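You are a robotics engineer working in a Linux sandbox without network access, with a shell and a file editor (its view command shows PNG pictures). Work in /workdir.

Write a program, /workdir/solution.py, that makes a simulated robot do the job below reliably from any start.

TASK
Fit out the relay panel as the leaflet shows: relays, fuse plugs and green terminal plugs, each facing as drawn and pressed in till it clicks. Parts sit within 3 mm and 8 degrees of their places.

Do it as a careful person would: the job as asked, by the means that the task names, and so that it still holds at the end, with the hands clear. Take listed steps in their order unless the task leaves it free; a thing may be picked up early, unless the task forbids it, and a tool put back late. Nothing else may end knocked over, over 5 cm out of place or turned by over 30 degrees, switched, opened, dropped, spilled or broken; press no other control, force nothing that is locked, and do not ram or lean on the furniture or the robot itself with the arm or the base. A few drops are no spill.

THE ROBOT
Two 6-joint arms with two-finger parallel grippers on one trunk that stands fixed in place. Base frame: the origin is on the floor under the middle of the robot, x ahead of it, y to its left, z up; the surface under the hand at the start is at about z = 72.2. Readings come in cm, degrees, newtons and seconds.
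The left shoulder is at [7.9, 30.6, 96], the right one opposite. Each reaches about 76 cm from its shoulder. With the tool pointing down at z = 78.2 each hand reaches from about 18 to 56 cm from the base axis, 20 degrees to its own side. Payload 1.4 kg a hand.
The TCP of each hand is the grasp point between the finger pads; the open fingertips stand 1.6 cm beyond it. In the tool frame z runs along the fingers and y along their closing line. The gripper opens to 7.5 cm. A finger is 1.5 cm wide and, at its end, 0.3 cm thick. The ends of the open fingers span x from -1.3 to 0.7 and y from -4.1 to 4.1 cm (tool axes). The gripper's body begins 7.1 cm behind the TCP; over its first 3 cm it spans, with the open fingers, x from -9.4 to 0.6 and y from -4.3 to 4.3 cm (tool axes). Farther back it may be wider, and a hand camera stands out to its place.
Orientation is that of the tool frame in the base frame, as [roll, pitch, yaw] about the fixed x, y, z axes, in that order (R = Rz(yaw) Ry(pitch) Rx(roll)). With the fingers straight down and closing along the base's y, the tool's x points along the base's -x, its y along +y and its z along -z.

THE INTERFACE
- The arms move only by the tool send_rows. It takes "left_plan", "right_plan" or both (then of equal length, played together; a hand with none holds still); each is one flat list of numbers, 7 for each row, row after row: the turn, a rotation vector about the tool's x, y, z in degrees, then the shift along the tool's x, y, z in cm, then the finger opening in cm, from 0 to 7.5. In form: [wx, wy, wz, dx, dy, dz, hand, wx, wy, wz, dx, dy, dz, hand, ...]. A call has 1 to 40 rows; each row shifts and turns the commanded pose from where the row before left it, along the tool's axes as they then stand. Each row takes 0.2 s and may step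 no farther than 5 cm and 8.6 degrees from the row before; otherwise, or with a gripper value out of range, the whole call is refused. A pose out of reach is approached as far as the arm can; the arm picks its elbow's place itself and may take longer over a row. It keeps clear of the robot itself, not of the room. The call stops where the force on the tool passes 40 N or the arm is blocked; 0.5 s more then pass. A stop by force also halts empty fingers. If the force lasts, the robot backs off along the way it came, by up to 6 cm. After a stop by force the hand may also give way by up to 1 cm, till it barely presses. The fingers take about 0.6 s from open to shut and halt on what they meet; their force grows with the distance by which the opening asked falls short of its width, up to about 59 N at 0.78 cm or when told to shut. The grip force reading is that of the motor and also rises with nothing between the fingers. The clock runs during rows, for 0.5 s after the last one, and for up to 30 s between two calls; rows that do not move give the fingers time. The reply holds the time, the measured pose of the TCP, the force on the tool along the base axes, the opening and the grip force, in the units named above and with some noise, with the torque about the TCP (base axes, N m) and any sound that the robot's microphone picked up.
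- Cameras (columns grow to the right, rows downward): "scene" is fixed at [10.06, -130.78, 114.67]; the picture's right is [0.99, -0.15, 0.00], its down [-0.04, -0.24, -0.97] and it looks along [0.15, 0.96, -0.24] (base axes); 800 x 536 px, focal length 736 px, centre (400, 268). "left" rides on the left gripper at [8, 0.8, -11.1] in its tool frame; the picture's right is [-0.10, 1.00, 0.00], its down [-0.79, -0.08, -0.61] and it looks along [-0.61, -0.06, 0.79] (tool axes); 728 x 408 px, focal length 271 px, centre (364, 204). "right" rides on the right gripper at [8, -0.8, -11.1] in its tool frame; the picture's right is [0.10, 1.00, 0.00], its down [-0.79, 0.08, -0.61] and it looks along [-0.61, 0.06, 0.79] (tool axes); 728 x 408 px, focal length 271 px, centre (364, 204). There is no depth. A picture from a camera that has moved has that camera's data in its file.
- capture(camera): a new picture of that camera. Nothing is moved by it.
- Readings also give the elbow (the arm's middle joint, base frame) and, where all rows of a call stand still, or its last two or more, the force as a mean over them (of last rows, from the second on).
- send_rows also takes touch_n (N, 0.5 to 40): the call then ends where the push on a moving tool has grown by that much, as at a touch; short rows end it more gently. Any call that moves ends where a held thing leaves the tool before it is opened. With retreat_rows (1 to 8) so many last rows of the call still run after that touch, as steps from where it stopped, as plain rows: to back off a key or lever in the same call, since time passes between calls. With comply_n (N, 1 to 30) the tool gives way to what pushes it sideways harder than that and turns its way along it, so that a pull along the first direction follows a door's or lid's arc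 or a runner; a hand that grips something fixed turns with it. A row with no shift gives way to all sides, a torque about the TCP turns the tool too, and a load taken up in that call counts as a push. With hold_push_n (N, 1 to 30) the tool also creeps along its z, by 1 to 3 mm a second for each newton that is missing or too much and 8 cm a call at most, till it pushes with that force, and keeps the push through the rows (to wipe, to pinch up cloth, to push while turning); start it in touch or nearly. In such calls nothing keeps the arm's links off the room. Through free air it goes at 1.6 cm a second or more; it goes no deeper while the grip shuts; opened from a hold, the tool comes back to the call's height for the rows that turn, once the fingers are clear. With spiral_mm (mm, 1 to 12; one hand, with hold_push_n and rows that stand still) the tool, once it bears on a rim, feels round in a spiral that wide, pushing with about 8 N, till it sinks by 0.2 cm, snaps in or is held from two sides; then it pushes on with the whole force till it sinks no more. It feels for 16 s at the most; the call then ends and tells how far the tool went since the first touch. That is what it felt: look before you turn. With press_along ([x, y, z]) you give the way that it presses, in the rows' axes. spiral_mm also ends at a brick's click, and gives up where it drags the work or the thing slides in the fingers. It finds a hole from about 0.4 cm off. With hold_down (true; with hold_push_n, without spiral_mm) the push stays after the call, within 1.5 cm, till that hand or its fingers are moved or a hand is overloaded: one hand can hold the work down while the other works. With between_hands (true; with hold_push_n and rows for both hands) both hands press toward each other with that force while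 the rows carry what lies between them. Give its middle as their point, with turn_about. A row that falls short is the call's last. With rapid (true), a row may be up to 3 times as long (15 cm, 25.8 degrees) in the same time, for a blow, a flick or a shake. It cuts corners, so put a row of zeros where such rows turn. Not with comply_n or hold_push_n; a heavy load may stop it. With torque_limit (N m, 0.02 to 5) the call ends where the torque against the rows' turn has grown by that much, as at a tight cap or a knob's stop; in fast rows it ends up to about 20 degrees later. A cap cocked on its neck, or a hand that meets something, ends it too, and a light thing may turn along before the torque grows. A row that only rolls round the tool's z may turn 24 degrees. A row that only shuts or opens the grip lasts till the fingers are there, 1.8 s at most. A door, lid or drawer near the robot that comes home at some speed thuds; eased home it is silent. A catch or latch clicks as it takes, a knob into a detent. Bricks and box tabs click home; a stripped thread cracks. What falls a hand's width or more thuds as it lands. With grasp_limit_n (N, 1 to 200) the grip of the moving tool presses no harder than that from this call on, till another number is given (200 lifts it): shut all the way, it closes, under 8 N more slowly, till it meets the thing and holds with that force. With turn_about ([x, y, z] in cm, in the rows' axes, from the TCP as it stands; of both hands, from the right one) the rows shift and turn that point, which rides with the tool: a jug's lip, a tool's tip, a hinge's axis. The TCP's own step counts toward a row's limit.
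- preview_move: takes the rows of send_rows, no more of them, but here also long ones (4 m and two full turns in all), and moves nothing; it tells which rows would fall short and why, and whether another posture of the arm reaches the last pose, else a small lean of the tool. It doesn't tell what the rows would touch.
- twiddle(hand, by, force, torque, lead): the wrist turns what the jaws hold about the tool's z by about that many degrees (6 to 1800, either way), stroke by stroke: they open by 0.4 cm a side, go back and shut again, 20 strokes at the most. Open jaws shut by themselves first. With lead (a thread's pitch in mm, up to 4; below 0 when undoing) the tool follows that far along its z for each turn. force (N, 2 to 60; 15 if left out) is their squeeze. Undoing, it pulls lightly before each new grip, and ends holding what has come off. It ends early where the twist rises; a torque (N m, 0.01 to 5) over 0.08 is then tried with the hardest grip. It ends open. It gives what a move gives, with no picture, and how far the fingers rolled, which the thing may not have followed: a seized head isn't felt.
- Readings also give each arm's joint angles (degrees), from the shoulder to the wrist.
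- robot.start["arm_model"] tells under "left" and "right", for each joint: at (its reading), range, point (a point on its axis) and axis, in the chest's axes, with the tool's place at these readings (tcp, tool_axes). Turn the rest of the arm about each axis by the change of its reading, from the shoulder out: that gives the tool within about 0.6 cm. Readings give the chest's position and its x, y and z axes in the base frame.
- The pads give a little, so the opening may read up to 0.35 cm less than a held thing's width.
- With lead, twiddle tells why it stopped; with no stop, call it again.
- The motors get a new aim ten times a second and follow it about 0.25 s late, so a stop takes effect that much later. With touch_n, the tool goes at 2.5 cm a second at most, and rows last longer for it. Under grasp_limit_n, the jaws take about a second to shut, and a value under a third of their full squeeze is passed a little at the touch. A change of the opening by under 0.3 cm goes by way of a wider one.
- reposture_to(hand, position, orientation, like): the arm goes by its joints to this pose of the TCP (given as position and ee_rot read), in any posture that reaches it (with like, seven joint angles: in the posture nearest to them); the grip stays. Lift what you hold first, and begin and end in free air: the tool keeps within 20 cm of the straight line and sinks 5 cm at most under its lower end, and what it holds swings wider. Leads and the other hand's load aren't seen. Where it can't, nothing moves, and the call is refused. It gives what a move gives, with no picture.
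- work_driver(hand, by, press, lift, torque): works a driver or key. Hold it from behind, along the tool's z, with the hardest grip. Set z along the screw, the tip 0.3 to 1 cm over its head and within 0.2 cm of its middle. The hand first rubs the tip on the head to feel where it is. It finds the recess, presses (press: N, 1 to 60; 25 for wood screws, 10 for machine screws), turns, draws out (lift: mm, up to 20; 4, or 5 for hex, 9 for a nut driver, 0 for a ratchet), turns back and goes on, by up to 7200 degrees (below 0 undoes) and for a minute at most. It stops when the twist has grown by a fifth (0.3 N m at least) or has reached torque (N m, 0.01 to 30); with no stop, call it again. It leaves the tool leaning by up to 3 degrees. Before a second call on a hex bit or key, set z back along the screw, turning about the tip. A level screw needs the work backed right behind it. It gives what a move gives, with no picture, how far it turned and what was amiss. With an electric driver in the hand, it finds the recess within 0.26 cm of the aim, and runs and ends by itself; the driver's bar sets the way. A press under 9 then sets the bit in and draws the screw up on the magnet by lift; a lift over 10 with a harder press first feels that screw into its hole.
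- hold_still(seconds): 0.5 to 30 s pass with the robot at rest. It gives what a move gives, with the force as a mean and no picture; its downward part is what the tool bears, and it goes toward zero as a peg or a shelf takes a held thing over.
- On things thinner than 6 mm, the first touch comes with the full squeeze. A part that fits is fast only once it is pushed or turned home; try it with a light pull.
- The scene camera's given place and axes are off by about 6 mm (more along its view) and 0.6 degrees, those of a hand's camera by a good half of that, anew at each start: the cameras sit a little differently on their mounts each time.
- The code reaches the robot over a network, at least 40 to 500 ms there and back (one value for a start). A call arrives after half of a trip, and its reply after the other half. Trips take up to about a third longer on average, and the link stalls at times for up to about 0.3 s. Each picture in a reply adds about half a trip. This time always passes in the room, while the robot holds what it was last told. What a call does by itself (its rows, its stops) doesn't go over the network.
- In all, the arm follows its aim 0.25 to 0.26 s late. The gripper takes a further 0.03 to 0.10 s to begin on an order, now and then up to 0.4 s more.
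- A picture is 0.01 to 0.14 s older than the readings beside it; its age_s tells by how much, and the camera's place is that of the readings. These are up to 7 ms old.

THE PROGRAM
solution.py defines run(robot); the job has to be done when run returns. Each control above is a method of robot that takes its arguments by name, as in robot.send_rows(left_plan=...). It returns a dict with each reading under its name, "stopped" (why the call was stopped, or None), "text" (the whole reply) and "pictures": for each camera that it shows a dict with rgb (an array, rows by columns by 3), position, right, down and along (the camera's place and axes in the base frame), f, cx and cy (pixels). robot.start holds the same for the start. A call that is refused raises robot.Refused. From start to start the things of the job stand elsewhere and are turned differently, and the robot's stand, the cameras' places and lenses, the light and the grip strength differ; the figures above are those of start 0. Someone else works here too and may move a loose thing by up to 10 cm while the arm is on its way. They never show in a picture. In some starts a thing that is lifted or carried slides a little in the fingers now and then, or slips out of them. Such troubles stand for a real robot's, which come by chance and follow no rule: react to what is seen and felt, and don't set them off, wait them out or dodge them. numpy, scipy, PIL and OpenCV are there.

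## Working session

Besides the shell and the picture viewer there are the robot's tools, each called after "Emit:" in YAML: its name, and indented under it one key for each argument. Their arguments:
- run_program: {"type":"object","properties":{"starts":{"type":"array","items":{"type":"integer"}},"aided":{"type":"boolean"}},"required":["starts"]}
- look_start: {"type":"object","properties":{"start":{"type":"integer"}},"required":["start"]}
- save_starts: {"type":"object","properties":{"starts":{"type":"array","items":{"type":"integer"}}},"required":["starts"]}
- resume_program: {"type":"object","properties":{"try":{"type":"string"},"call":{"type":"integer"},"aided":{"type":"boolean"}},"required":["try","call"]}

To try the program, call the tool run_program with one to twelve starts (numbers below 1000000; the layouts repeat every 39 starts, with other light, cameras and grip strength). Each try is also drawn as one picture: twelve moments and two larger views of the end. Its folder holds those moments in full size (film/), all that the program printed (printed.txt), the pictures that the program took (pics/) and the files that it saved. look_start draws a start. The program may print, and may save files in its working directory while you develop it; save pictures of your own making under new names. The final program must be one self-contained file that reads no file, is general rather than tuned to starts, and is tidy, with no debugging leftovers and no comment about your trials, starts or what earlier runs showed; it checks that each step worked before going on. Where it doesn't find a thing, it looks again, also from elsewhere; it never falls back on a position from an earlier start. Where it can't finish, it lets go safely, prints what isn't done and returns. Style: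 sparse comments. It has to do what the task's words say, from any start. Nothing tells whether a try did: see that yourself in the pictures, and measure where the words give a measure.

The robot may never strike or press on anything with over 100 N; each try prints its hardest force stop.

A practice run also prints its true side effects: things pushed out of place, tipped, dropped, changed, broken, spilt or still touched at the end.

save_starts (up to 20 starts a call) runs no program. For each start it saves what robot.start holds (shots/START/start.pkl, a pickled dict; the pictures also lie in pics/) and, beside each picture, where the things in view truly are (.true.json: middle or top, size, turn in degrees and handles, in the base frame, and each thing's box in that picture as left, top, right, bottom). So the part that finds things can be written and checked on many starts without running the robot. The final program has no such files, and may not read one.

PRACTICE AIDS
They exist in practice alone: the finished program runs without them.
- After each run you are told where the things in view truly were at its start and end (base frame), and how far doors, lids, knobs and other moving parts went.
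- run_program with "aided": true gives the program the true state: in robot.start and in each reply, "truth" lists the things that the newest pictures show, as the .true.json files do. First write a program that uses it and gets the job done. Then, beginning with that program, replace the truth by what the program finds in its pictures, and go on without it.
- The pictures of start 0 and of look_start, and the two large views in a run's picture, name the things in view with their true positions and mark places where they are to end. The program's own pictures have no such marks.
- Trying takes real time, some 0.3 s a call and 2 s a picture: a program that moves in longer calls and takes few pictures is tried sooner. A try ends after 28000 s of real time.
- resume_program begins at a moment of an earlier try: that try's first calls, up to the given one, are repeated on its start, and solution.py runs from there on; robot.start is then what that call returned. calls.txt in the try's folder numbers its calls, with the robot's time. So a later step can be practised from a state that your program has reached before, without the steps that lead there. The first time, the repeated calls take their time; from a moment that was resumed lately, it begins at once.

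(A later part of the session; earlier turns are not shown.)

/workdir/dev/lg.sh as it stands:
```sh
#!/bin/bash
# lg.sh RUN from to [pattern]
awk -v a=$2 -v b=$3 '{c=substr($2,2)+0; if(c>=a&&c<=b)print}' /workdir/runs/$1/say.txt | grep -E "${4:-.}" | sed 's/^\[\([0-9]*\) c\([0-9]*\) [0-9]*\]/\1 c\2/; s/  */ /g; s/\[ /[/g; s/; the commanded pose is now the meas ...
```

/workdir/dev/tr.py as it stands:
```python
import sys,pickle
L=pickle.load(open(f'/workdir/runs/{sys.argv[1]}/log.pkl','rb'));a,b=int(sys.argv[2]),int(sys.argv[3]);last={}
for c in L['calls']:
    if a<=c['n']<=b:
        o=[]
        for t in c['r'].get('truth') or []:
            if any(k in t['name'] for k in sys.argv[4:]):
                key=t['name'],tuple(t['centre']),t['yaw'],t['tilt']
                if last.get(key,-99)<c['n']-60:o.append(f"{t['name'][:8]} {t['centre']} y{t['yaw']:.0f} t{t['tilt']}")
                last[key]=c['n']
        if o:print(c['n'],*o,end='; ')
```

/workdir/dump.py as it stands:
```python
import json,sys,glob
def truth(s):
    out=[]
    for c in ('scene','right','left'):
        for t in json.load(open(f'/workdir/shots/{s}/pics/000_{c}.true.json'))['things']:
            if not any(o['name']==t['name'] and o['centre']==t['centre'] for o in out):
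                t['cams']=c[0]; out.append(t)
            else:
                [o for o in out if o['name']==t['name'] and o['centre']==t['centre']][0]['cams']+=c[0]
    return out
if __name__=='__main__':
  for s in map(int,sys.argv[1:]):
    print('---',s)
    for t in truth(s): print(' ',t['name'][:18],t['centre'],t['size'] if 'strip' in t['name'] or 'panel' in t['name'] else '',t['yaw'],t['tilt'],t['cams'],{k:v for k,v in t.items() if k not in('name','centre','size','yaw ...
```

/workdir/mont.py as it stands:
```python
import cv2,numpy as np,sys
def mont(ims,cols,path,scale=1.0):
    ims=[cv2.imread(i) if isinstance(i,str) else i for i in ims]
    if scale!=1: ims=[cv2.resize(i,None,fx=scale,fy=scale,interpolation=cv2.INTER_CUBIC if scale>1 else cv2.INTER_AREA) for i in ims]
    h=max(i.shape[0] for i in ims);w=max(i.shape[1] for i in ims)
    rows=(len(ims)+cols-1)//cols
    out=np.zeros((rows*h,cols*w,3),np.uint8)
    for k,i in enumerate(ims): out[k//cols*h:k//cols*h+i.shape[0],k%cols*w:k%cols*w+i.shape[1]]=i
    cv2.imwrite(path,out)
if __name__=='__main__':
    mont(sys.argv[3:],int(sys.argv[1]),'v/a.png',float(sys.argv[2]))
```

```bash
cd /workdir && export OPENBLAS_NUM_THREADS=1; W=200 dev/lg.sh 029_start47 100 135; python3 dev/tr.py 029_start47 95 135 relay | cut -c1-2500; echo; sed -n 100,120p runs/029_start47/calls.txt | cut -c1-200; ls runs/029_start47/pics | head -80 | tr '\n' ' '
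```

```text
37 c102 SEATED K4
37 c102 ck pick
38 c106 examine blue [('relay', 0, -0.3), ('relay', 4, 4.2)] snug 0.86 [34.09 43.06 75.27]
38 c106 pick left 3.9254335941243106 [-0.31 -0.95 -0.02] [0.2 -0.05 -0.98] 5.616351897245991
39 c108 review blue snug 0.92 [-0.23 0. 0. ]
39 c110 reached [0.06 0.02 0.13] [0. 0. 0.]
39 c111 shut 2.75 2.700000000002403 relay
40 c113 held blue 0.88 [0.38 1.5 -1.34] [-0.4 -0.02 -0.11] 2.75
40 c113 next [1000. 1000. 3.3]
40 c113 put down [47.6 41.6 73. ]
41 c115 held blue 0.76 [-0.05 -0.08 -0.09] [0.02 0.01 0. ] 2.75
41 c120 ck pick
42 c122 examine blue [('relay', 0, 0.4), ('relay', 0, 4.4)] snug 0.92 [47.24 41.45 74.54]
42 c122 pick left 0.0 [1. 0. 0.] [0. 0. -1.] 4.4
43 c124 review blue snug 0.83 [-0.05 0.2 0.01]
43 c126 reached [0.12 -0.03 0.21] [0. 0. 0.]
43 c127 shut 2.06 2.100000000004075 relay
44 c129 held blue 0.77 [-0.03 0.02 -0.07] [0.06 -0.01 -0.07] 2.06
44 c129 next [0. 1000. 3.3]
45 c131 held blue 0.77 [0.06 0.03 -0.02] [0.01 0. -0.01] 2.06
45 c131 sight [-0.36 -0.17 -0. 0.2 -0.43 5.32] [0.04 0.05 0.03]
45 c132 ck plug in K2
46 c133 held blue 0.76 [0.02 0.03 -0.02] [-0.01 0. -0.01] 2.06
46 c133 sight [0.7 0.65 -0.18 -0.33 0.13 1.94] [0.05 0.11 -0.01]
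47 c135 held blue 0.67 [0.13 0.03 -0.01] [0.01 -0. 0. ] 2.06
47 c135 sight [0.71 0.61 0.47 0.04 0.31 0.61] [-0.07 -0.12 -0.03]
47 c135 touch [0.06 0.41 -0.02] 
95 relay pa [45.4, 2.3, 74.2] y-4 t0 orange r [49.4, 5.9, 79.1] y-3 t2 blue rel [32.3, 42.9, 75.1] y-64 t0 blue rel [60.7, -14.3, 74.4] y151 t0 orange r [36.7, 6.9, 77.7] y-4 t0 purple r [50.0, 20.9, 74.4] y132 t0 relay st [36.8, 33.6, 72.9] y-64 t0; 96 orange r [50.0, 6.0, 78.3] y-4 t1; 98 orange r [50.1, 6.0, 77.7] y-4 t1; 100 orange r [50.1, 6.0, 77.7] y-4 t0; 111 blue rel [32.4, 43.1, 75.1] y-78 t1 relay st [36.6, 33.6, 72.9] y-66 t0; 112 blue rel [32.5, 43.2, 78.2] y-77 t1 relay st [36.4, 33.8, 74.5] y-67 t7; 114 blue rel [45.5, 41.5, 76.0] y107 t3 relay st [30.3, 34.9, 72.9] y-127 t0; 116 blue rel [45.7, 41.6, 75.0] y107 t2; 117 blue rel [45.5, 41.6, 74.4] y106 t2; 119 blue rel [45.5, 41.5, 74.4] y106 t0; 128 blue rel [45.4, 41.5, 77.6] y106 t0; 129 blue rel [45.3, 41.5, 77.6] y106 t0; 130 blue rel [41.4, 6.2, 83.1] y-4 t1; 132 blue rel [40.9, 6.8, 79.7] y-4 t1; 134 blue rel [41.3, 6.9, 78.4] y-3 t1; 

100 205.8 s send_rows
101 207.4 s send_rows
102 209.0 s send_rows
103 213.5 s send_rows
104 214.3 s reposture_to
105 216.6 s send_rows
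106 216.7 s capture
107 223.0 s send_rows
108 223.1 s capture
109 224.4 s send_rows
110 226.3 s send_rows
111 227.9 s send_rows
112 229.5 s send_rows
113 229.6 s capture
114 236.1 s send_rows
115 236.2 s capture
116 237.6 s send_rows
117 239.0 s send_rows
118 239.8 s send_rows
119 241.2 s send_rows
120 242.9 s send_rows
000_left.json 000_left.png 000_right.json 000_right.png 000_scene.json 000_scene.png 004_left.json 004_left.png 007_left.json 007_left.png 009_left.json 009_left.png 011_left.json 011_left.png 014_left.json 014_left.png 016_left.json 016_left.png 019_right.json 019_right.png 021_right.json 021_right.png 023_right.json 023_right.png 026_right.json 026_right.png 028_right.json 028_right.png 031_right.json 031_right.png 034_left.json 034_left.png 036_left.json 036_left.png 039_left.json 039_left.png 042_left.json 042_left.png 045_left.json 045_left.png 047_left.json 047_left.png 053_right.json 053_right.png 055_right.json 055_right.png 058_right.json 058_right.png 061_right.json 061_right.png 064_right.json 064_right.png 067_right.json 067_right.png 072_left.json 072_left.png 075_left.json 075_left.png 082_left.json 082_left.png 084_left.json 084_left.png 086_left.json 086_left.png 089_left.json 089_left.png 091_left.json 091_left.png 093_left.json 093_left.png 101_left.json 101_left.png 106_right.json 106_right.png 113_right.json 113_right.png 115_right.json 115_right.png 118_right.json 118_right.png 
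```

```bash
cd /workdir && cat src/j_skills.py
```

```text
# ---------------------------------------------------------------- handling the parts

PAD_GIVE = 0.1
# Where the foot is aimed in turn, from the middle of its socket, and how hard it is then pressed.
TOUCHES = [(0, 0, 19), (0, 0, 21), (0, 0, 23), (0, 0.22, 21), (0, -0.22, 21), (0.22, 0, 21), (-0.22, 0, 21), (0, 0, 26)]


class Held(Guess):
    """A part in the hand; its pose is given in the tool's frame."""

    def __init__(self, kind, T, colour):
        axis = np.abs(T[1, :3]).argmax()
        normal, middle = T[:3, axis] * np.sign(T[1, axis]), kind.bounds.mean(0)
        R = rot(unit(np.cross(normal, Y)) * np.arccos(min(normal[1], 1))) @ T[:3, :3]
        super().__init__(kind, pose(R, apply(T, middle) * (1, 0, 1) - R @ middle))
        self.colour, self.nearer = colour, 0.055 * kind.size[2]  # rounded edges make it look farther off than it is

    @property
    def sight(self):
        return unit((apply(self.T, -FOOT * Z) - nominal_mount(0)[:3, 3]) * (1, 0, 1))

    @property
    def foot(self):
        return apply(self.T, -FOOT * Z) - self.nearer * self.sight

    @property
    def width(self):
        return span(self.kind, inv(self.T)) - PAD_GIVE


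def has_sunk(arm, P):
    """Whether the foot of the held part is down in the socket where the part is to have this pose."""
    foot = apply(inv(P) @ arm.tool, arm.held.foot)
    return bool(foot[2] < -0.42 and length(foot[:2]) < 0.8)


class Fitter(Bench):
    def close_look(self, arm, place, earlier=()):
        """A picture of a place from nearby, and from another side than earlier ones."""
        def preference(q, sight):
            cost = 0.5 * length(q - arm.q) + 6 * np.abs(sight[:, 2] + 0.88)
            return cost + sum(2 * unit(sight[:, :2]) @ unit((place - p.camera[:3, 3])[:2]) for p in earlier)

        self.travel(arm, self.viewpoint(arm, place, 19, preference))
        return self.look(arm)

    def examine(self, part, kinds):
        """Finds out how a loose part lies; gives the ranked guesses."""
        arm = self.clear_for(self.arms[int(part.place[1] < 0)])
        pictures, options, snuggest, part.guess = [], [], 0, None
        for wanted in (0.85, 0.68, 0.5):
            pictures.append(self.close_look(arm, part.place, pictures))
            self.note_parts(pictures[-1])
            if part not in self.loose:
                raise Trouble("the part is no longer there")
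            options += resting_guesses(pictures[-1], part.colour, kinds, part.place, self.on_strip(part.place))
            guesses = options + (leaning_guesses(pictures, part.colour, kinds, part.place) if pictures[1:] else [])
            for picture in pictures:
                guesses = review(guesses, picture, part.colour)
            guesses = [guess for guess in guesses if length(guess.centre - guesses[0].centre) < 1.5]
            show(pictures[-1], 'examine', part.colour, guesses, guesses[0].centre)
            snuggest = max(snuggest, guesses[0].snug)
            if guesses[0].snug > wanted and all(guess.cost > guesses[0].cost + 0.8 for guess in guesses[1:]):
                break
        if guesses[0].snug < 0.5 or snuggest < 0.66 and guesses[0].kind is FUSE or self.is_fitted(guesses[0].centre):
            part.tries += 2
            if self.on_panel(part.place):
                self.loose.remove(part)
            raise Trouble("it does not look like the part")
        part.guess, part.place = guesses[0], guesses[0].centre
        self.note_neighbours(part, pictures[-1])
        return guesses

    def note_neighbours(self, part, picture):
        self.note_parts(picture, part)
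        picture.hide(part.guess.corners)
        for other in self.loose:
            if other.guess is None and length(other.place - part.place) < 7:
                guesses = resting_guesses(picture, other.colour, KINDS[other.colour], other.place, self.on_strip(other.place))
                if snugness(guesses[0].kind, guesses[0].T, picture, other.colour) > 0.5:
                    other.guess = guesses[0]

    def on_strip(self, place):
        return bool(self.strips) and Obstacles(self.strips).distances(np.r_[place[:2], TABLE + 0.7][None]).min() < -0.3

    def reach_round(self, arm, T, rise, spare, play=0.15):
        """Brings the open fingers round a part, from where they stand clear of it."""
        above, back = shifted(T, rise), 1.2 * unit(rise)
        arm.go(above)
        trim = arm.settle(above, PAD, back, (0.5, max(spare - 0.3, 0.15), 0.5))
        arm.go(shifted(T, trim), 0.6)
        arm.settle(T, PAD, back, (play, max(play, 0.25), play), trim)
        say('reached', twist_between(T, arm.tool)[3:], trim)
        if length(apply(arm.tool, PAD) - apply(T, PAD)) > 0.6 + play:
            raise Trouble("the fingers do not get round it")

    def pick(self, part, seats, shake):
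        checkpoint(self, 'pick', part, seats)
        part.tries += 1
        guesses = self.examine(part, {seat.kind: None for seat in seats})
        cost, arm, G, opening = Planner(self, part.guess.kind, seats, part).pick(part.guess, shake)
        if arm is None:
            raise Trouble("no way to grasp it")
        say('pick', arm.name, cost, G[:3, 1], G[:3, 2], opening)
        self.clear_for(arm)
        T = part.guess.T @ G
        rise = apply(part.guess.T, grid(*part.guess.kind.bounds.T))[:, 2].max() + 0.5 - apply(T, FINGER_END)[:, 2].min()
        arm.grip = opening
        self.travel(arm, shifted(T, Z * (rise + 0.9)))
        picture = self.look(arm)
        guess = review(guesses, picture, part.colour)[0]
        show(picture, 'review', part.colour, [guess], guess.centre - part.place)
        if not guess.same_as(part.guess) or guess.snug < 0.3:
            part.guess = None
            self.note_parts(picture)
            raise Trouble("it does not lie as it seemed to")
        flip = min(symmetries(guess.kind), key=lambda S: angle_between(guess.T @ S, part.guess.T))
        spare, play = (opening - span(guess.kind, G)) / 2, 0.3 if guess.kind is RELAY and rest_of(guess.T) == 0 else 0.15
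        try:
            self.reach_round(arm, guess.T @ flip @ G, Z * rise, spare, play)
            in_hand = inv(arm.tool) @ guess.T
            arm.set_grip(0, 4)
            if Held(guess.kind, in_hand, part.colour).width + 0.22 < arm.opening < span(guess.kind, G):
                arm.lift(1.2)  # a part gripped askew turns only once it is out of its slot
            held = min((Held(seat.kind, in_hand, part.colour) for seat in seats),
                       key=lambda held: abs(held.width - arm.opening) + 0.01 * (held.kind is not guess.kind))
            say('shut', arm.opening, held.width, held.kind.name)
            if abs(held.width - arm.opening) > 0.22:
                arm.go(guess.T @ inv(in_hand), 0.4)
                raise Trouble("the grasp missed")
        except Trouble:
            arm.set_grip(opening, 3)
            arm.lift(rise + 1)
            raise
        arm.held = held
        self.loose.remove(part)
        self.bare.share[length((CHART - part.place)[..., :2]) < 3.5] = 1
        arm.lift(3.5)
        self.see_held(arm, self.look(arm), fresh=True)

    def see_held(self, arm, picture, fresh=False):
        """Finds how the part sits in the fingers; it may have slid since the last picture."""
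        held, view = arm.held, picture.copy()
        view.camera = arm.mount
        view.mask_hand(arm.mount, fingers=False)
        T = fit_in_hand(held, view, held.colour, fresh)
        show(picture, 'held', held.colour, [Guess(held.kind, arm.tool @ T)], round(snugness(held.kind, T, view, held.colour), 2), np.degrees(rotvec(T @ inv(held.T))), apply(T, held.kind.centre) - held.centre, arm.opening)
        held.T = T

    def hand_over(self, giver, planner):
        checkpoint(self, 'hand over', giver)
        taker, held = self.other(giver), giver.held
        kind, G = held.kind, inv(held.T)
        for _, wished in islice(planner.takeovers(giver, G), 5):
            P = planner.meeting(giver, G, wished)
            if P is not None:
                break
        else:
            raise Trouble("no room to change hands")
        say('meet', P[:3, 3], wished[:3, 1], wished[:3, 2])
        self.travel(giver, P @ G)
        self.see_held(giver, self.look(giver))
        H = next((H for _, H in planner.takeovers(giver, inv(held.T)) if angle_between(H, wished) < 15), None)
        if H is None:
            raise Trouble("the part has slid")
        taker.grip = span(kind, H) + 1.6
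        self.travel(taker, giver.tool @ held.T @ STAND_OFF @ H)
        shift, rise = np.zeros(3), kind.size[2] + 0.4 - apply(H, FINGER_END)[:, 2].min()
        try:
            for extra in (2.5, 0.4):
                taker.go(shifted(giver.tool @ held.T, shift) @ shifted(H, (rise + extra) * Z))
                shift, snug = self.see_offered(giver, shift, self.look(taker))
            if snug < 0.36:
                raise Trouble("the other hand does not see the part well")
            shift = self.see_taker(giver, shift)
            offered = shifted(giver.tool @ held.T, shift)
            self.reach_round(taker, offered @ H, rise * offered[:3, 2], 0.8)
            taken = Held(kind, inv(taker.tool) @ shifted(giver.tool @ held.T, shift), held.colour)
            taker.set_grip(0, 4)
            say('taken', taker.opening, taken.width)
            if abs(taken.width - taker.opening) > 0.3:
                raise Trouble("the other hand missed the part")
        except Trouble:
            taker.set_grip(span(kind, H) + 1.6, 3)
            taker.go(shifted(taker.tool, 5 * P[:3, 2]))
            raise
        giver.held, taker.held = None, taken
        giver.set_grip(span(kind, G) + 1.4, 3)
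        giver.go(giver.tool @ inv(G) @ withdrawn(G))
        self.park(giver)
        self.see_held(taker, self.look(taker), fresh=True)

    def see_offered(self, giver, shift, picture):
        """How far the part in one hand is, for the other hand's camera, from where its own arm has it."""
        held = giver.held
        guess = Guess(held.kind, shifted(giver.tool @ held.T, shift))
        guess = match_outlines(picture, held.colour, [guess], guess.centre, 1.0, facing=True)[0]
        for _ in range(2):
            view, tool = picture.copy(), guess.T @ inv(held.T)
            eye = apply(inv(tool), view.camera[:3, 3])
            for rim in finger_rims(giver.opening):
                if eye[1] / rim[4, 1] > 1:
                    view.hide(apply(tool, np.vstack([rim, rim[-1] * (1, 0, 1) + rim[4] * Y])))
            guess.T = refine_part(guess, [view], held.colour, stiffness(1, 0.3), (8, 5, 3, 2.5, 2, 1.5))
        show(picture, 'offered', held.colour, [guess], guess.centre - apply(giver.tool, held.centre))
        return guess.centre - apply(giver.tool, held.centre), snugness(held.kind, guess.T, view, held.colour)

    def see_taker(self, giver, shift):
        """Corrects that shift along the taking hand's line of sight, by where the giving hand sees its finger."""
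        taker, picture = self.other(giver), self.look(giver)
        tool, centre = shifted(taker.tool, -shift), apply(giver.tool, giver.held.centre)
        sight = unit(centre - apply(tool, taker.mount[:3, 3]))
        steps = grid(np.linspace(-1.5, 1.5, 61), np.linspace(-0.4, 0.4, 17))
        scores = finger_agreement(picture, tool, taker.opening, steps @ (sight, unit(np.cross(sight, centre - picture.camera[:3, 3]))))
        best = (scores - 0.05 * length(steps)).argmax()
        say('taker seen', steps[best], scores[best])
        return shift - sight * steps[best, 0] * (scores[best] > 0.4)

    def put_down(self, arm, P):
        say('put down', P[:3, 3])
        held = arm.held
        self.travel(arm, shifted(P @ inv(held.T), 2 * Z))
        self.see_held(arm, self.look(arm))
        arm.go(shifted(P @ inv(held.T), 0.8 * Z))
        arm.go(shifted(P @ inv(held.T), -0.25 * Z), 0.3)
        self.loose.insert(0, Loose(held.colour, apply(P, held.kind.centre), 4, Guess(held.kind, P)))
        self.let_go(arm, 2)

    def let_go(self, arm, wider):
        arm.held = None
        arm.send([arm.q])
        arm.set_grip(arm.opening + wider, 3)
        arm.lift(3.5)

    def sight_seat(self, arm, goal, touching=False):
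        """The pose that a part is to have, as this arm has it."""
        picture = self.look(arm, not touching, touching)
        if picture.panel is None and picture.telling:
            raise Trouble("the panel is not seen")
        P = (self.calibration.panel if picture.panel is None else picture.panel) @ goal
        if arm.held:
            self.see_held(arm, picture)
            note(picture, goal=goal, over=inv(P) @ arm.tool @ arm.held.T, nearer=arm.held.nearer)
            say('sight', twist_between(P, arm.tool @ arm.held.T) * ([57.3] * 3 + [1] * 3), twist_between(self.calibration.panel @ goal, P)[3:])
        return P

    def touch_down(self, arm, goal, P, spot):
        """Sets the foot down lightly till it is seen to land close enough; tells whether it did."""
        held, trim = arm.held, np.zeros(3)
        for k in range(8):
            R = (P @ inv(held.T))[:3, :3]
            arm.touch(pose(R, apply(P, spot) - R @ held.foot + trim), held.foot)
            if arm.clicked:
                return True
            seen = self.sight_seat(arm, goal, touching=True)
            miss = apply(arm.tool, held.foot) - apply(seen, spot)
            say('touch', miss, arm.heard)
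            if has_sunk(arm, seen) or length(miss[:2]) < 0.11 + 0.02 * k and miss[2] < 0.12 + 0.12 * k:
                return True
            trim = np.clip(trim - beyond_scatter(miss * (1, 1, 0)) - Z * max(miss[2], 0), (-1.5, -1.5, -0.5), 1.5)
        return False

    def press_home(self, arm, seat, goal):
        """Presses the held part into its socket; the seat is filled once the foot is in."""
        held, P = arm.held, self.sight_seat(arm, goal)
        for x, y, force in TOUCHES:
            if length(twist_between(P, arm.tool @ held.T)[3:5]) > 2 or angle_between(P, arm.tool @ held.T) > 12:
                raise Trouble("the part is not over its seat")
            if self.touch_down(arm, goal, P, (x, y, 0)):
                with suppress(Trouble):
                    arm.press(held.foot, force)
                if arm.clicked or not arm.held:
                    return
                P = self.sight_seat(arm, goal, touching=True)
                seat.filled = has_sunk(arm, P)
                if seat.filled:
                    return
                # The foot stands on the rim, so its seeming height tells how far from the camera it truly is.
                height = apply(inv(P) @ arm.tool, held.foot)[2]
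                held.nearer = np.clip(held.nearer + height / min(arm.tool[2, :3] @ held.sight, -0.3), -0.3, 0.8)
                say('depth', held.nearer)
            arm.lift(2)
            P = self.sight_seat(arm, goal)
            seat.filled = has_sunk(arm, P)
            if seat.filled:
                return
        raise Trouble("it does not go in")

    def tamp(self, arm, seat, goal, force):
        """Presses with shut fingers on a part that stands in its socket."""
        R, ends = arm.tool[:3, :3], FINGER_END[:2]
        tip = ends.mean(0) if abs(R[2, 0]) < 0.05 else ends[(ends @ R[2]).argmin()]
        over = goal @ pose(p=(seat.kind.size[2] + 0.2) * Z)
        arm.go(pose(R, apply(self.calibration.panel @ over, 1.5 * Z) - R @ tip))
        arm.set_grip(0.3, 3)
        T = pose(R, self.sight_seat(arm, over)[:3, 3] - R @ tip)
        arm.touch(shifted(T, arm.settle(shifted(T, 0.8 * Z), tip, Z, (0.2, 0.15, 0.3))), tip)
        arm.press(tip, force)
        arm.lift(3)

    def plug_in(self, arm, seat, goal):
        self.travel(arm, self.calibration.panel @ shifted(goal, 5.6 * Z) @ inv(arm.held.T))
        try:
            if length(twist_between(self.sight_seat(arm, goal), arm.tool @ arm.held.T) * (10, 10, 10, 1, 1, 0)) > 2.5:
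                return
        except Trouble:
            return self.find_panel(arm)
        self.travel(arm, self.calibration.panel @ shifted(goal, (FOOT + 1.6) * Z) @ inv(arm.held.T))
        checkpoint(self, 'plug in ' + seat.name, arm, seat, goal)
        arm.heard = ""
        try:
            self.press_home(arm, seat, goal)
        finally:
            seat.clicked, seat.filled = arm.clicked, seat.filled or arm.clicked
            if seat.filled:
                self.let_go(arm, 1.1)
        for force in (18, 22, 26, 26):
            if seat.filled and not seat.clicked:
                say('tamp')
                with suppress(Trouble):
                    self.tamp(arm, seat, goal, force)
                seat.clicked = arm.clicked
        if seat.filled and not seat.clicked:
            place = apply(self.calibration.panel @ goal, (seat.kind.size[2] - 0.4) * Z)
            picture = self.close_look(arm, place)
            if sample(picture.share(seat.colour), picture.project(place + grid(*[(-0.3, 0.3)] * 3))).mean() < 0.3:
                seat.filled = False
                self.note_fall(seat.colour, place)
        say('SEATED', seat.name if seat.clicked else seat.name + '?')
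```

```bash
cd /workdir && cat dev/s.py | head -60; cat src/f_arm.py
```

```text
import sys,glob,pickle,time,json
sys.path[:0]=['/workdir']
for _f in sorted(glob.glob('/workdir/src/*.py')): exec(compile(open(_f).read(),_f,'exec'))
from mont import mont
from dump import truth
np.set_printoptions(precision=3,suppress=True,linewidth=170)
def load(name): return pickle.load(open(glob.glob(f'/workdir/runs/{name}/log.pkl')[0],'rb'))
def pics(L,tag=None): return [e for e in L if e['kind']=='pic' and (tag is None or e['tag'] in tag)]
def start(s): return pickle.load(open(f'/workdir/shots/{s}/start.pkl','rb'))
def big(rgb,k=3): return cv2.resize(np.ascontiguousarray(rgb[:,:,::-1]),None,fx=k,fy=k,interpolation=cv2.INTER_CUBIC)
def dots(im,uv,k=3,c=(0,255,255),r=1.2):
    for p in uv: cv2.circle(im,tuple(np.round((p*k-.5)*16).astype(int).tolist()),int(r*16),c,-1,16,4)
def readq(r,h): return inverse(pose(Rotation.from_euler('xyz',r[h+'_ee_rot'],degrees=True).as_matrix(),np.array(r[h+'_position'])-(6,30*SIDES[h],96)))
def crop(p,kind,T,k=3,half=42,text=''):
    c=np.round(p.project(apply(T,kind.centre)));im=big(cv2.getRectSubPix(p.raw,(2*half,2*half),tuple(map(float,c-.5))),k)
    pts,*_=visible_edges(kind,p,inv(T)@p.camera,False);dots(im,p.project(apply(T,pts))-c+half,k,(255,255,255),.5)
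    for i,t in enumerate(text.split('\n')):cv2.putText(im,t,(2,12+13*i),0,.42,(255,255,255),1,16)
    return im
def tcol(t): return 'green' if 'terminal' in t['name'] else t['name'].split()[0]
KN={k.name:k for k in [RELAY,FUSE,*PLUGS.values()]}
def runpics(name):
    d=glob.glob(f'/workdir/runs/{name}*')[0];L=pickle.load(open(d+'/log.pkl','rb'))
    fs=sorted(f for f in glob.glob(d+'/pics/*.png') if not f.split('/')[-1].startswith('000_'));fs.sort(key=lambda f:int(f.split('/')[-1].split('_')[0]));out=[]
    for e,f in zip(L['pics'],fs):
        j=json.load(open(f[:-3]+'json'));rgb=cv2.imread(f)[:,:,::-1]
        p=Picture(dict(rgb=rgb,f=e.get('f') or j['f'],cx=364.,cy=204.),e['camera'],e['mount'],e['width']);p.e=e;p.other=e.get('other',np.zeros((0,4)));p.file=f;out.append(p)
    return L,out
def ck(path):
    exec(open('/workdir/dev/hook.py').read().replace('def say','def _say'),globals()) if 'restore' not in globals() else None
    class R:start=None;Refused=Exception
    return restore(R,glob.glob('/workdir/runs/'+path)[0])
def say(*a):print(*a)
def note(*a,**k):pass
def show(*a):pass
SEATS={s.name:s for s in sum(leaflet_steps(),[])}
def masked(p,panel):
    v=p.copy();v.hide_balls(p.other)
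    for n,k,T,tool,c in p.e['held']:v.hide(apply(tool@T,grid(*KN[k].bounds.T)))
    for n in p.e['filled']:s=SEATS[n];v.hide(apply(panel@s.T,s.kind.corners[0]*1.1))
    return v
def edgeplot(v,cam,k=1.0,box=None):
    points, normals, beside, _ = visible_edges(PANEL, v, cam)
    keep = (beside[0] == beside[1]) & (beside[1] != beside[2]) & (beside[2] == beside[3])
    local, normals = apply(inv(cam), points[keep]), normals[keep]
    contrast = unit(LOOKS[beside[2, keep]] - LOOKS[beside[1, keep]])
    off, st = find_edges(v.feature(), v.pixels(local), normals, 2, contrast);uv=v.pixels(local)
    im=big((v.raw*(0.7+0.3*v.clear[...,None])).astype(np.uint8),k);g=(st>.1)&(abs(off)<.7)
    dots(im,uv[g],k,(0,255,0),.9);dots(im,uv[~g&(st>.1)],k,(0,255,255),.9);dots(im,uv[st<=.1],k,(0,0,255),.9)
    return im
# ---------------------------------------------------------------- driving an arm

class Trouble(Exception):
    """A step did not work; the caller looks again and tries anew."""


SPRINGS = np.array([80, 80, 80, 10, 10, 10])  # N m per radian that a joint is off its command
RUN_UP = np.radians([0.7, 1, 1.3, 1.5, 1.3, 1.3])


def friction(q):
    """How far each joint trails its command."""
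    load = np.abs(gravity_torque(q))
    return np.radians([0.22, 0.2, 0.2, 0.6, 0.63, 0.6] + load * [0, 0.12, 0.1, 0.15, 0.15, 0])


def beyond_scatter(miss):
    """The share of a miss that is likely to come again."""
    return miss * (0.45 + 0.55 * min(length(miss) / 0.8, 1))


class Arm:
    def __init__(self, robot, name):
        self.robot, self.name, self.side = robot, name, SIDES[name]
        self.model = ArmModel(np.round(robot.start["chest position"], 1) + (6, 30 * self.side, 0))
        self.mount = nominal_mount(self.side)
        self.q, self.slack = np.zeros(6), np.zeros(6)
        self.read(robot.start)
        self.aim, self.grip = self.q.copy(), min(self.opening, 7.5)
        self.rest = pose(turn(Z, 15 * self.side) @ DOWN, (27, 41 * self.side, TABLE + 25))
        self.held, self.lost, self.heard, self.pair = None, None, "", [self]

    @property
    def clicked(self):
        return "snap" in self.heard or "click" in self.heard

    @property
    def tool(self):
        return self.model.tool(self.q, self.slack)

    def imagined(self, T, grip):
        twin = copy(self)
        twin.q, twin.slack, twin.grip, twin.held = self.model.joints(T), 0, grip, None
        return twin

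    def read(self, reply):
        R = Rotation.from_euler("xyz", reply[self.name + "_ee_rot"], degrees=True).as_matrix()
        q = inverse(pose(R, np.array(reply[self.name + "_position"]) - self.model.shoulder))
        a = reply[self.name + "_joint angles"]
        coarse = np.radians([-self.side * a[0], a[1], a[3] - 90, a[4], self.side * (a[5] - 90), -self.side * a[6]])
        if not np.abs(q - coarse).max() < 0.03:
            q = coarse
        self.slack = np.clip(self.slack + np.degrees(q - self.q) / 0.25, -1, 1)
        self.q, self.opening = q, reply[self.name + "_width"]
        self.force = np.array(reply.get(self.name + "_mean force", reply[self.name + "_force"]))

    def rows(self, aims):
        """Plan rows that lead the command through these joint angles."""
        rows = []
        for a, b in zip([self.aim, *aims], aims):
            for count in range(1, 200):
                T = forward(np.linspace(a, b, count + 1))
                steps = twist_between(T[:-1], T[1:])
                if length(steps[:, 3:]).max() < 4.5 and length(steps[:, :3]).max() < 0.145:
                    break
            rows += [[*np.degrees(step[:3]), *step[3:], self.grip] for step in steps]
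        return np.array(rows)

    def take(self, reply):
        self.heard += str(reply.get("heard", ""))
        for arm in self.pair:
            arm.read(reply)

    def send(self, aims, still=0):
        """Plays the command through these joint angles."""
        if not np.isfinite(aims).all():
            raise Trouble("out of reach")
        rows = self.rows([*aims, *[aims[-1]] * still])
        self.aim = np.array(aims[-1])
        for k in range(0, len(rows), 40):
            reply = self.robot.send_rows(**{self.name + "_plan": rows[k:k + 40].ravel().tolist()})
            self.take(reply)
            problem = reply["stopped"] or "out of reach" in reply["text"] and "out of reach"
            if problem:
                say('STOP', {k: v for k, v in reply.items() if not k.startswith(('left_', 'right_', 'chest', 'text', 'pic'))})
                self.repose(self.q)
            for arm in self.pair:
                if arm.held and arm.opening < 0.45:
                    arm.held, arm.lost, problem = None, arm.held, "the part slipped out"
            if problem:
                raise Trouble(problem)

    def follow(self, path, still=1):
        """Leads the joints through these angles, commanding as far ahead as their friction needs."""
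        aims, last, lag = [], self.q, self.aim - self.q
        for q in path:
            moving = np.abs(q - last) > 1e-4
            lag = np.where(moving, np.sign(q - last) * friction(q), lag)
            aims.append(np.clip(q + lag, LOWER - 0.02, UPPER + 0.02))
            last = q
        self.send(aims, still)

    def line(self, T, step=1.0):
        """Joint angles along the straight way to a tool pose."""
        start = self.tool
        twist = twist_between(start, T)
        count = int(max(length(twist[3:]) / step, length(twist[:3]) / 0.08)) + 1
        poses = nudged(start, np.linspace(0, twist, count + 1))
        path = self.model.joints(poses, self.slack)
        if leeway(path[1:]).min() < -1:
            raise Trouble("out of reach")
        slack = np.clip(self.slack + np.degrees(path - path[0]) / 0.12, -1, 1)
        return self.model.joints(poses, slack)[1:]

    def touch(self, T, point):
        """Comes down to a pose and a little farther, so that a point on the tool rests on what is there."""
        self.approach(T, point, 1.5 * Z, [self.model.joints(shifted(T, -0.45 * Z)) - self.model.joints(T)])

    def press(self, point, most):
        """Presses a point on the tool down till something clicks. It eases off in the same call, or it would count as blocked."""
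        links, rest = self.q + self.model.joint_error(self.q, self.slack), self.aim
        T = forward(links) @ pose(p=point)
        give = -T[2, :3] @ jacobian(links, T)[3:] / (100 * SPRINGS)
        for force in (14, most):
            if not self.clicked:
                shares = np.array([0.2, 0.4, 0.6, 0.8, 0.9, 1, 1, 1, 0.7, 0.4, 0.1])
                self.send(np.clip(rest + np.outer(force * shares, give), LOWER - 0.02, UPPER + 0.02))
                say('press', force, self.force, self.heard, apply(self.tool, point))
        self.send([self.q], 1)

    def set_grip(self, width, rows=2):
        self.grip = float(np.clip(width, 0, 7.5))
        self.send([self.aim] * rows)

    def repose(self, q):
        """An absolute move, after which the command is known exactly."""
        T = shifted(forward(q), self.model.shoulder)
        angles = Rotation.from_matrix(T[:3, :3]).as_euler("xyz", degrees=True)
        try:
            self.take(self.robot.reposture_to(hand=self.name, position=T[:3, 3].tolist(), orientation=angles.tolist()))
            self.aim = q if np.abs(q - self.q).max() < 0.1 else self.q
        except self.robot.Refused:
            self.aim = self.q

    def go(self, T, step=1.0):
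        self.follow(self.line(T, step))

    def lift(self, height):
        """Goes straight up, or as nearly so as the joints allow."""
        asides = grid(*[np.linspace(-1.5, 1.5, 11)] * 2, (0,))
        poses = shifted(self.tool, asides + height * Z)
        self.go(poses[(length(asides) + 10 * (leeway(self.model.joints(poses)) < 0)).argmin()])

    def approach(self, T, point, back, onward=()):
        """Draws a point on the tool back and comes at a pose, every joint moving enough not to stick."""
        q = self.model.joints(T)
        if leeway(q) < 0:
            raise Trouble("out of reach")
        weights = np.array([5, 5, 5, 1, 2, 0.7])
        J, wish = jacobian(q, forward(q) @ pose(p=point)) * weights[:, None], np.r_[0, 0, 0, back @ T[:3, :3]] * weights
        straight = np.linalg.solve(J.T @ J + 2 * np.eye(6), J.T @ wish)
        offsets = straight + np.random.default_rng(0).normal(size=(6000, 6)) * RUN_UP
        offsets = np.clip(np.sign(offsets) * np.maximum(np.abs(offsets), RUN_UP), LOWER - q, UPPER - q)
        dipping = offsets[:, 1] * (wish @ J[:, 1]) < 0
        offset = offsets[(length(offsets @ J.T - wish) + 0.5 * length(offsets) + 0.4 * dipping).argmin()]
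        q, lag = self.model.joints(T, -np.sign(offset)), np.sign(offset) * friction(q)
        aims = [q + offset + lag] * 3 + [q - lag + step for step in (offset, offset / 2, 0, *onward)]
        self.send(np.clip(aims, LOWER - 0.02, UPPER + 0.02), 1)

    def settle(self, T, point, back, tolerance, trim=np.zeros(3)):
        """Approaches a pose till a point on the tool is within tolerance (tool axes); gives the aim's correction."""
        for k in range(6):
            miss = apply(self.tool, point) - apply(T, point)
            if length(miss @ T[:3, :3] / tolerance) < 1 + 0.15 * k:
                break
            trim = trim - beyond_scatter(miss)
            self.approach(shifted(T, trim), point, back)
        return trim
```

```bash
cd /workdir && cat src/i_plan.py; cat src/k_main.py
```

```text
# ---------------------------------------------------------------- choosing grasps

PAD = np.array([-0.1, 0, 0.8])
FINGER_END = np.array([[-0.55, 0, 1.6], [0.6, 0, 1.6], [-2, 0, 0]])
TILTS = (0, -12, 12, -22, 22, -31, 31, -38, -44, -50)
# How far down the body the fingers reach to plug a part in, and how far up those that hand it over.
HEAD_FLOOR = {RELAY: 1.1, FUSE: 0.7, **dict.fromkeys(PLUGS.values(), 0.65)}
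TAIL_CEILING = {RELAY: 1.9, FUSE: 1.3, **dict.fromkeys(PLUGS.values(), 0.75)}
NEVER = 1000.0
STAND_OFF = pose(p=7 * Z)


def grasp_pose(closing, up, tilt, over, floor):
    """The tool in a part's frame: pads over a point, finger ends at a level; a negative tilt lowers the camera."""
    approach = turn(closing, tilt) @ -up
    R = np.c_[np.cross(closing, approach), closing, approach]
    p = over - R @ PAD
    return pose(R, p + up * (floor - p @ up - (FINGER_END @ R.T @ up).min()))


def span(kind, G):
    return np.abs(G[:3, 1]) @ np.ptp(kind.bounds, axis=0)


def tilt_cost(degrees):
    return (degrees / 30) ** 2


def head_grasps(kind, floor, closings=(X, -X, Y, -Y)):
    return [grasp_pose(closing, Z, tilt, kind.centre, floor) for closing in closings for tilt in TILTS]


def tail_top(kind, G):
    """How far toward the head the fingers of a grasp cover a part."""
    points = apply(G, FINGER[FINGER[:, 2] > -1, :3] * (1, 0, 1))
    return points[(np.abs(points[:, :2]) < kind.size[:2] / 2 + 0.6).all(1), 2].max(initial=0)


def tail_grasps(kind, up):
    """Grasps from above, with their costs, that leave the head of a lying part free for the other hand."""
    if up[2] < -0.5:
        return [(grasp_pose(closing, up, 0, kind.centre, -TAIL_CEILING[kind]), 0) for closing in (X, -X, Y, -Y)]
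    floor = max(0.28 - np.abs(up) @ kind.size / 2, -0.8)
    grasps = [(grasp_pose(np.cross(Z, up), up, tilt, kind.centre, floor), 2 * tilt_cost(tilt)) for tilt in (0, -12, 12, -22)]
    return [(shifted(G, Z * (TAIL_CEILING[kind] - tail_top(kind, G))), cost) for G, cost in grasps]


def carry_grasps(guess):
    """Any grasp from above that will move a part, with its cost; skew ones turn it as they shut."""
    kind, up = guess.kind, guess.T[2, :3]
    levels = kind.corners[0] @ up
    floors = [max(levels.min() + 0.28, levels.max() - 2.4), levels.mean() - 0.1]
    grasps = []
    for axis, sign in product(np.eye(3), (1, -1)):
        slope = abs(axis @ up)
        if slope < 0.55:
            over = kind.bounds.mean(0) if axis[2] else kind.centre
            for skew, tilt, (rank, floor) in product((0, 18, -18, 34, -34), TILTS + (37, 42, 47, -55), enumerate(floors)):
                closing = turn(up, skew) @ unit(axis - up * (axis @ up)) * sign
                cost = tilt_cost(tilt) + abs(skew) / 6 + 2 * axis[2] + 1.5 * rank + 8 * slope
                grasps.append((grasp_pose(closing, up, tilt, over, floor), cost))
    return grasps


def withdrawn(G):
    return shifted(G @ pose(p=-4.5 * Z), -2.5 * Z)


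def strain(arm, *poses):
    """The cost of being near a joint limit or at full stretch at any of these tool poses."""
    q = arm.model.rough_joints(np.array(poses))
    room = np.minimum(leeway(q), 4.5 * spare_reach(arm.model.link_angles(np.array(poses))) - 2).min(0)
    return np.where(room > 2.5, 3 * np.maximum(1 - room / 22, 0) ** 2, NEVER)


class Planner:
    """Finds the cheapest way for a part to one of some seats: straight, by the other hand, or by the table."""

    def __init__(self, bench, kind, seats, part=None):
        self.bench, self.kind, self.part = bench, kind, part
        self.obstacles = bench.obstacles(without=part)
        self.goals = [(seat, seat.T @ flip) for seat in seats if seat.kind is kind for flip in symmetries(kind)]
        self.finishes, self.stages = {}, {}

    def crowding(self, arm, T, G, rise, spare=(2.2, 1.5, 1.0, 0.6)):
        """The cost of what is near the hand as it comes down to a pose, and the best opening for it."""
        best = NEVER, 0
        for extra in spare:
            opening = span(self.kind, G) + extra
            gap = min(clearance(arm, shifted(T, Z * h), opening, self.obstacles) for h in (0, rise / 2, rise))
            if gap > -0.12:
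                hemmed = max(2 - stand_gap(arm, shifted(T, Z * rise), hand_balls(arm, opening)), 0)
                best = min(best, (12 * max(0.18 - gap, 0) + 2.5 * max(1.5 - extra, 0) + hemmed ** 2, opening))
            if gap > 0.18 or gap < -1:
                break
        return best

    def finish(self, arm, G):
        """Plugging in with this grasp: cost, seat, and the part's pose in the panel's frame."""
        key = arm.name, G.round(3).tobytes()
        if key not in self.finishes:
            options = [(NEVER, None, None)]
            tilt = np.degrees(np.arccos(np.clip(-G[2, 2], -1, 1)))
            if tilt < 58 and apply(G, FINGER_END)[:, 2].min() > 0.1:
                for seat, goal in self.goals:
                    T = self.bench.calibration.panel @ goal @ G
                    cost = strain(arm, shifted(T, -0.7 * Z), shifted(T, 4 * Z)) + 1.5 * tilt_cost(tilt)
                    if cost < NEVER:
                        sight = np.linspace(apply(T, arm.mount[:3, 3]), apply(T @ inv(G), 0.8 * Z), 15)
                        cost += 3 * (self.obstacles.gap(balls_at(sight, 0.1)) < 0)
                        options.append((cost + self.crowding(arm, T, G, 3, (1.5, 1.0, 0.6))[0], seat, goal))
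            self.finishes[key] = min(options, key=lambda option: option[0])
        return self.finishes[key]

    def takeovers(self, giver, G):
        """The grasps with which the other hand can take the part from this one and plug it in, cheapest first."""
        kind, taker = self.kind, self.bench.other(giver)
        theirs = moved(G, hand_balls(giver, span(kind, G) + 1))
        options = []
        for closing in (X, -X, Y, -Y):
            crossed = abs(closing @ G[:3, 1]) < 0.5
            floor = tail_top(kind, G) - (np.clip(span(kind, G) - 1.85, -0.12, 0.6) if crossed else -0.25)
            floor = max(floor, HEAD_FLOOR[kind])
            if kind.size[2] - floor > 0.55 and abs(G[2, 1]) < 0.5:
                for H in head_grasps(kind, floor, [closing]):
                    wrists = length(apply(G - H, (-4.4, 0, -20)))
                    options.append((self.finish(taker, H)[0] + (2 if crossed else 3) + 0.2 * max(20 - wrists, 0), H))
        for cost, H in sorted(options, key=lambda option: option[0]):
            if cost < NEVER:
                ours = moved(H, hand_balls(taker, span(kind, H) + 1.6))
                if min(gap_between(a[a[:, 3] > 0.15], b) for a, b in ((ours, theirs), (theirs, ours))) > 0.3:
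                    yield cost, H

    def takeover_cost(self, giver, G):
        return next(self.takeovers(giver, G), (NEVER,))[0]

    def meeting(self, giver, G, H):
        """A pose of the part in the air where both hands can hold it, low over bare mat if possible; or None."""
        taker, random = self.bench.other(giver), self.bench.random
        places = random.uniform((24, -18, TABLE + 8), (48, 18, TABLE + 24), (60000, 3))
        P = pose(Rotation.from_quat(random.normal(size=(len(places), 4))).as_matrix(), places)
        P = P[strain(giver, P @ G) < 1.2]
        cost = strain(giver, P @ G, P @ withdrawn(G)) + strain(taker, P @ H, P @ STAND_OFF @ H)
        P, cost = P[cost < 3], cost[cost < 3]
        places, heights = P[:, :3, 3], P[:, 2, 3:] - TABLE - 0.5
        sights = unit(places - apply(P @ H, taker.mount[:3, 3]))
        for spots, weight in ((places - Z * heights, 0.25), (places + sights * heights / np.maximum(-sights[:, 2:], 0.2), 0.15)):
            cost -= weight * self.obstacles.distances(spots)[1:].min(0).clip(0, 6)
        cost += 0.1 * heights[:, 0] + 0.3 * np.maximum(29 - places[:, 0], 0) + 1.5 * sights[:, 2]
        for T in P[np.argsort(cost)][:1200]:
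            hands = (giver, T @ G, T @ withdrawn(G)), (taker, T @ H, T @ STAND_OFF @ H)
            if all(self.has_room(*a, *b[:2]) for a, b in (hands, hands[::-1])):
                if all(self.can_leave(a[0], a[2], *b[:2]) for a, b in (hands, hands[::-1])):
                    return T
        return None

    def has_room(self, arm, near, far, other, theirs):
        body = np.vstack([link_balls(other, theirs), moved(theirs, hand_balls(other, 4.5))])
        return all(gap_between(link_balls(arm, T), body) > 3 and clearance(arm, T, 4.5, self.obstacles) > 2.2 for T in (near, far))

    def can_leave(self, arm, T, other, theirs):
        obstacles = Obstacles(self.obstacles.items + arm_boxes(other.imagined(theirs, 3)))
        return find_way(arm.imagined(T, 4.5), arm.rest, obstacles, 1.8, (0, 2, 3))

    def routes(self, rest):
        """Arms, grasps and costs that bring a part from this way of resting to its seat without putting it down."""
        routes = []
        for arm in self.bench.arms:
            if rest == 0:
                routes += [(arm, G, self.finish(arm, G)[0]) for G in head_grasps(self.kind, HEAD_FLOOR[self.kind])]
            else:
                routes += [(arm, G, cost + self.takeover_cost(arm, G)) for G, cost in tail_grasps(self.kind, RESTS[rest, 2])]
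        return [route for route in routes if route[2] < NEVER]

    def stage(self, rest):
        """Poses on free mat, what it costs to go on from each, and by which route."""
        if rest not in self.stages:
            spots, room = self.bench.free_spots(self.part)
            yaws = np.arange(0, 360, 15)
            places = np.repeat(spots, len(yaws), 0)
            P = resting(self.kind, np.tile(turn(Z, yaws) @ RESTS[rest], (len(spots), 1, 1)), places)
            routes = self.routes(rest)
            costs = np.array([cost + strain(arm, P @ G) for arm, G, cost in routes] + [14 + 0.3 * length(places[:, :2] - (30, 0))])
            cramped = np.repeat(0.5 * np.maximum(6.5 - room, 0), len(yaws))
            self.stages[rest] = P, costs.min(0) + cramped, [(routes + [None])[k] for k in costs.argmin(0)]
        return self.stages[rest]

    def put_down(self, arm, G, T, drop=0.8):
        """The cheapest pose on the table for a part that is now at T, held with this grasp."""
        best = NEVER, None
        for rest in np.flatnonzero((RESTS[:, 2] @ G[:3, 2] < -0.55) & (np.abs(RESTS[:, 2] @ G[:3, 1]) < 0.6)):
            P, onward, routes = self.stage(rest)
            effort = 3 + 3 * (rest != rest_of(T)) + 12 * (rest == 0 and self.kind is not RELAY)
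            costs = effort + onward + strain(arm, P @ G) + 0.02 * length(P[:, :3, 3] - T[:3, 3])
            for k in np.argsort(costs + self.bench.random.uniform(0, 0.4, len(costs)))[:200:4]:
                steps = [(arm, G)] + ([routes[k][:2]] if routes[k] else [])
                if costs[k] < best[0] and all(self.lift_needed(a, P[k] @ S, S) < drop for a, S in steps):
                    best = costs[k], shifted(P[k], Z * self.lift_needed(arm, P[k] @ G, G))
                    break
        return best

    def lift_needed(self, arm, T, G):
        opening = span(self.kind, G) + 2
        lift = max(0.1 - clearance(arm, T, opening, self.obstacles), 0)
        return lift if lift == 0 or clearance(arm, shifted(T, Z * lift), opening, self.obstacles) > 0.05 else NEVER

    def pick(self, guess, shake=0.0):
        """The cheapest way to pick the part up: cost, arm, grasp and opening."""
        best = NEVER, None, None, 0
        rest, arms = rest_of(guess.T), self.bench.arms
        direct = self.routes(rest) if RESTS[rest, 2] @ guess.T[2, :3] > 0.9 else []
        carrying = [(arm, G, cost) for G, cost in carry_grasps(guess) for arm in arms]
        for options in (direct, carrying):
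            least = 0 if options is direct else 3 + min([route[2] for route in direct], default=0)
            if least >= best[0]:
                break
            costs = [cost + strain(arm, guess.T @ G, shifted(guess.T @ G, 3.5 * Z)) + shake * self.bench.random.random()
                     for arm, G, cost in options]
            for k in np.argsort(costs):
                arm, G, _ = options[k]
                if costs[k] + least >= best[0]:
                    break
                cost, opening = self.crowding(arm, guess.T @ G, G, 3.5)
                cost += costs[k]
                if options is carrying and cost + least < best[0]:
                    least = 3 + self.stage(rest)[1].min(initial=NEVER)
                    cost += self.put_down(arm, G, guess.T)[0]
                if cost < best[0]:
                    best = cost, arm, G, opening
        return best
# ---------------------------------------------------------------- the job

class Job(Fitter):
    @property
    def holder(self):
        return next((arm for arm in self.arms if arm.held), None)

    def carry_on(self, arm, seats, give_up=False):
        """Takes the held part one stage further."""
        held = self.clear_for(arm).held
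        planner = Planner(self, held.kind, [seat for seat in seats if seat.colour == held.colour])
        G = inv(held.T)
        finish, seat, goal = planner.finish(arm, G)
        takeover = planner.takeover_cost(arm, G)
        put_down, P = planner.put_down(arm, G, arm.tool @ held.T, 2 if give_up else 0.8)
        say('next', np.round([finish, takeover, put_down], 1))
        if P is not None and (give_up or put_down + 1 < min(finish, takeover)):
            self.put_down(arm, P)
        elif finish < min(takeover + 1, NEVER):
            self.plug_in(arm, seat, goal)
        elif takeover < NEVER:
            self.hand_over(arm, planner)
        else:
            raise Trouble("no way on with this grasp")

    def candidates(self, seats):
        parts = [part for part in self.loose if part.tries < 4 and any(seat.colour == part.colour for seat in seats)]
        return sorted(parts, key=lambda part: part.tries + 1.5 * (part.votes < 3) + 0.5 * (part.place[0] > 62))

    def recover(self):
        """Notes where a part has fallen, and draws the hands back from what they are near."""
        for arm in self.arms:
            if arm.lost:
                self.note_fall(arm.lost.colour, apply(arm.tool, arm.lost.centre))
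                arm.lost = None
            if clearance(arm, arm.tool, arm.grip, self.obstacles(), arm.held) < 0.5:
                with suppress(Trouble, self.robot.Refused):
                    arm.go(shifted(arm.tool, 3 * Z + 1.5 * X * (arm.tool[0, 3] < 27 and arm.tool[2, 3] > TABLE + 6)))

    def attempt(self, action, *arguments):
        try:
            action(*arguments)
            return True
        except Exception as trouble:
            print("Setback:", trouble)
            say('TROUBLE', trouble, where(trouble))
            self.recover()
            return False

    def fit_one(self, seats):
        """Fills one of these seats; tells whether that worked."""
        setbacks = in_hand = surveys = 0
        for _ in range(30):
            parts = self.candidates(seats)
            if self.holder:
                worked = self.attempt(self.carry_on, self.holder, seats, in_hand > 2)
                in_hand += not worked
            elif parts:
                own = [seat for seat in seats if seat.colour == parts[0].colour]
                worked, in_hand = self.attempt(self.pick, parts[0], own, np.clip(2 * setbacks - 2, 0, 6)), 0
            elif surveys < 4:
                worked, surveys = self.attempt(self.survey), surveys + 1
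            else:
                break
            if any(seat.filled for seat in seats):
                return True
            setbacks += not worked
        for _ in range(3):
            if self.holder:
                self.attempt(self.carry_on, self.holder, [], True)
        return False

    def report(self):
        missing = [f"{seat.name} ({seat.colour} {seat.kind.name})" for seat in self.seats if not seat.clicked]
        print("Not fitted: " + ", ".join(missing) if missing else "All parts have clicked in.")


def run(robot):
    job = Job(robot)
    for arm in job.arms:
        job.attempt(arm.repose, arm.model.joints(arm.rest))
    for step in job.steps:
        all(job.fit_one([seat for seat in step if not seat.filled]) for _ in step)
    for arm in job.arms * 2:
        job.attempt(job.park, arm)
    job.report()
```

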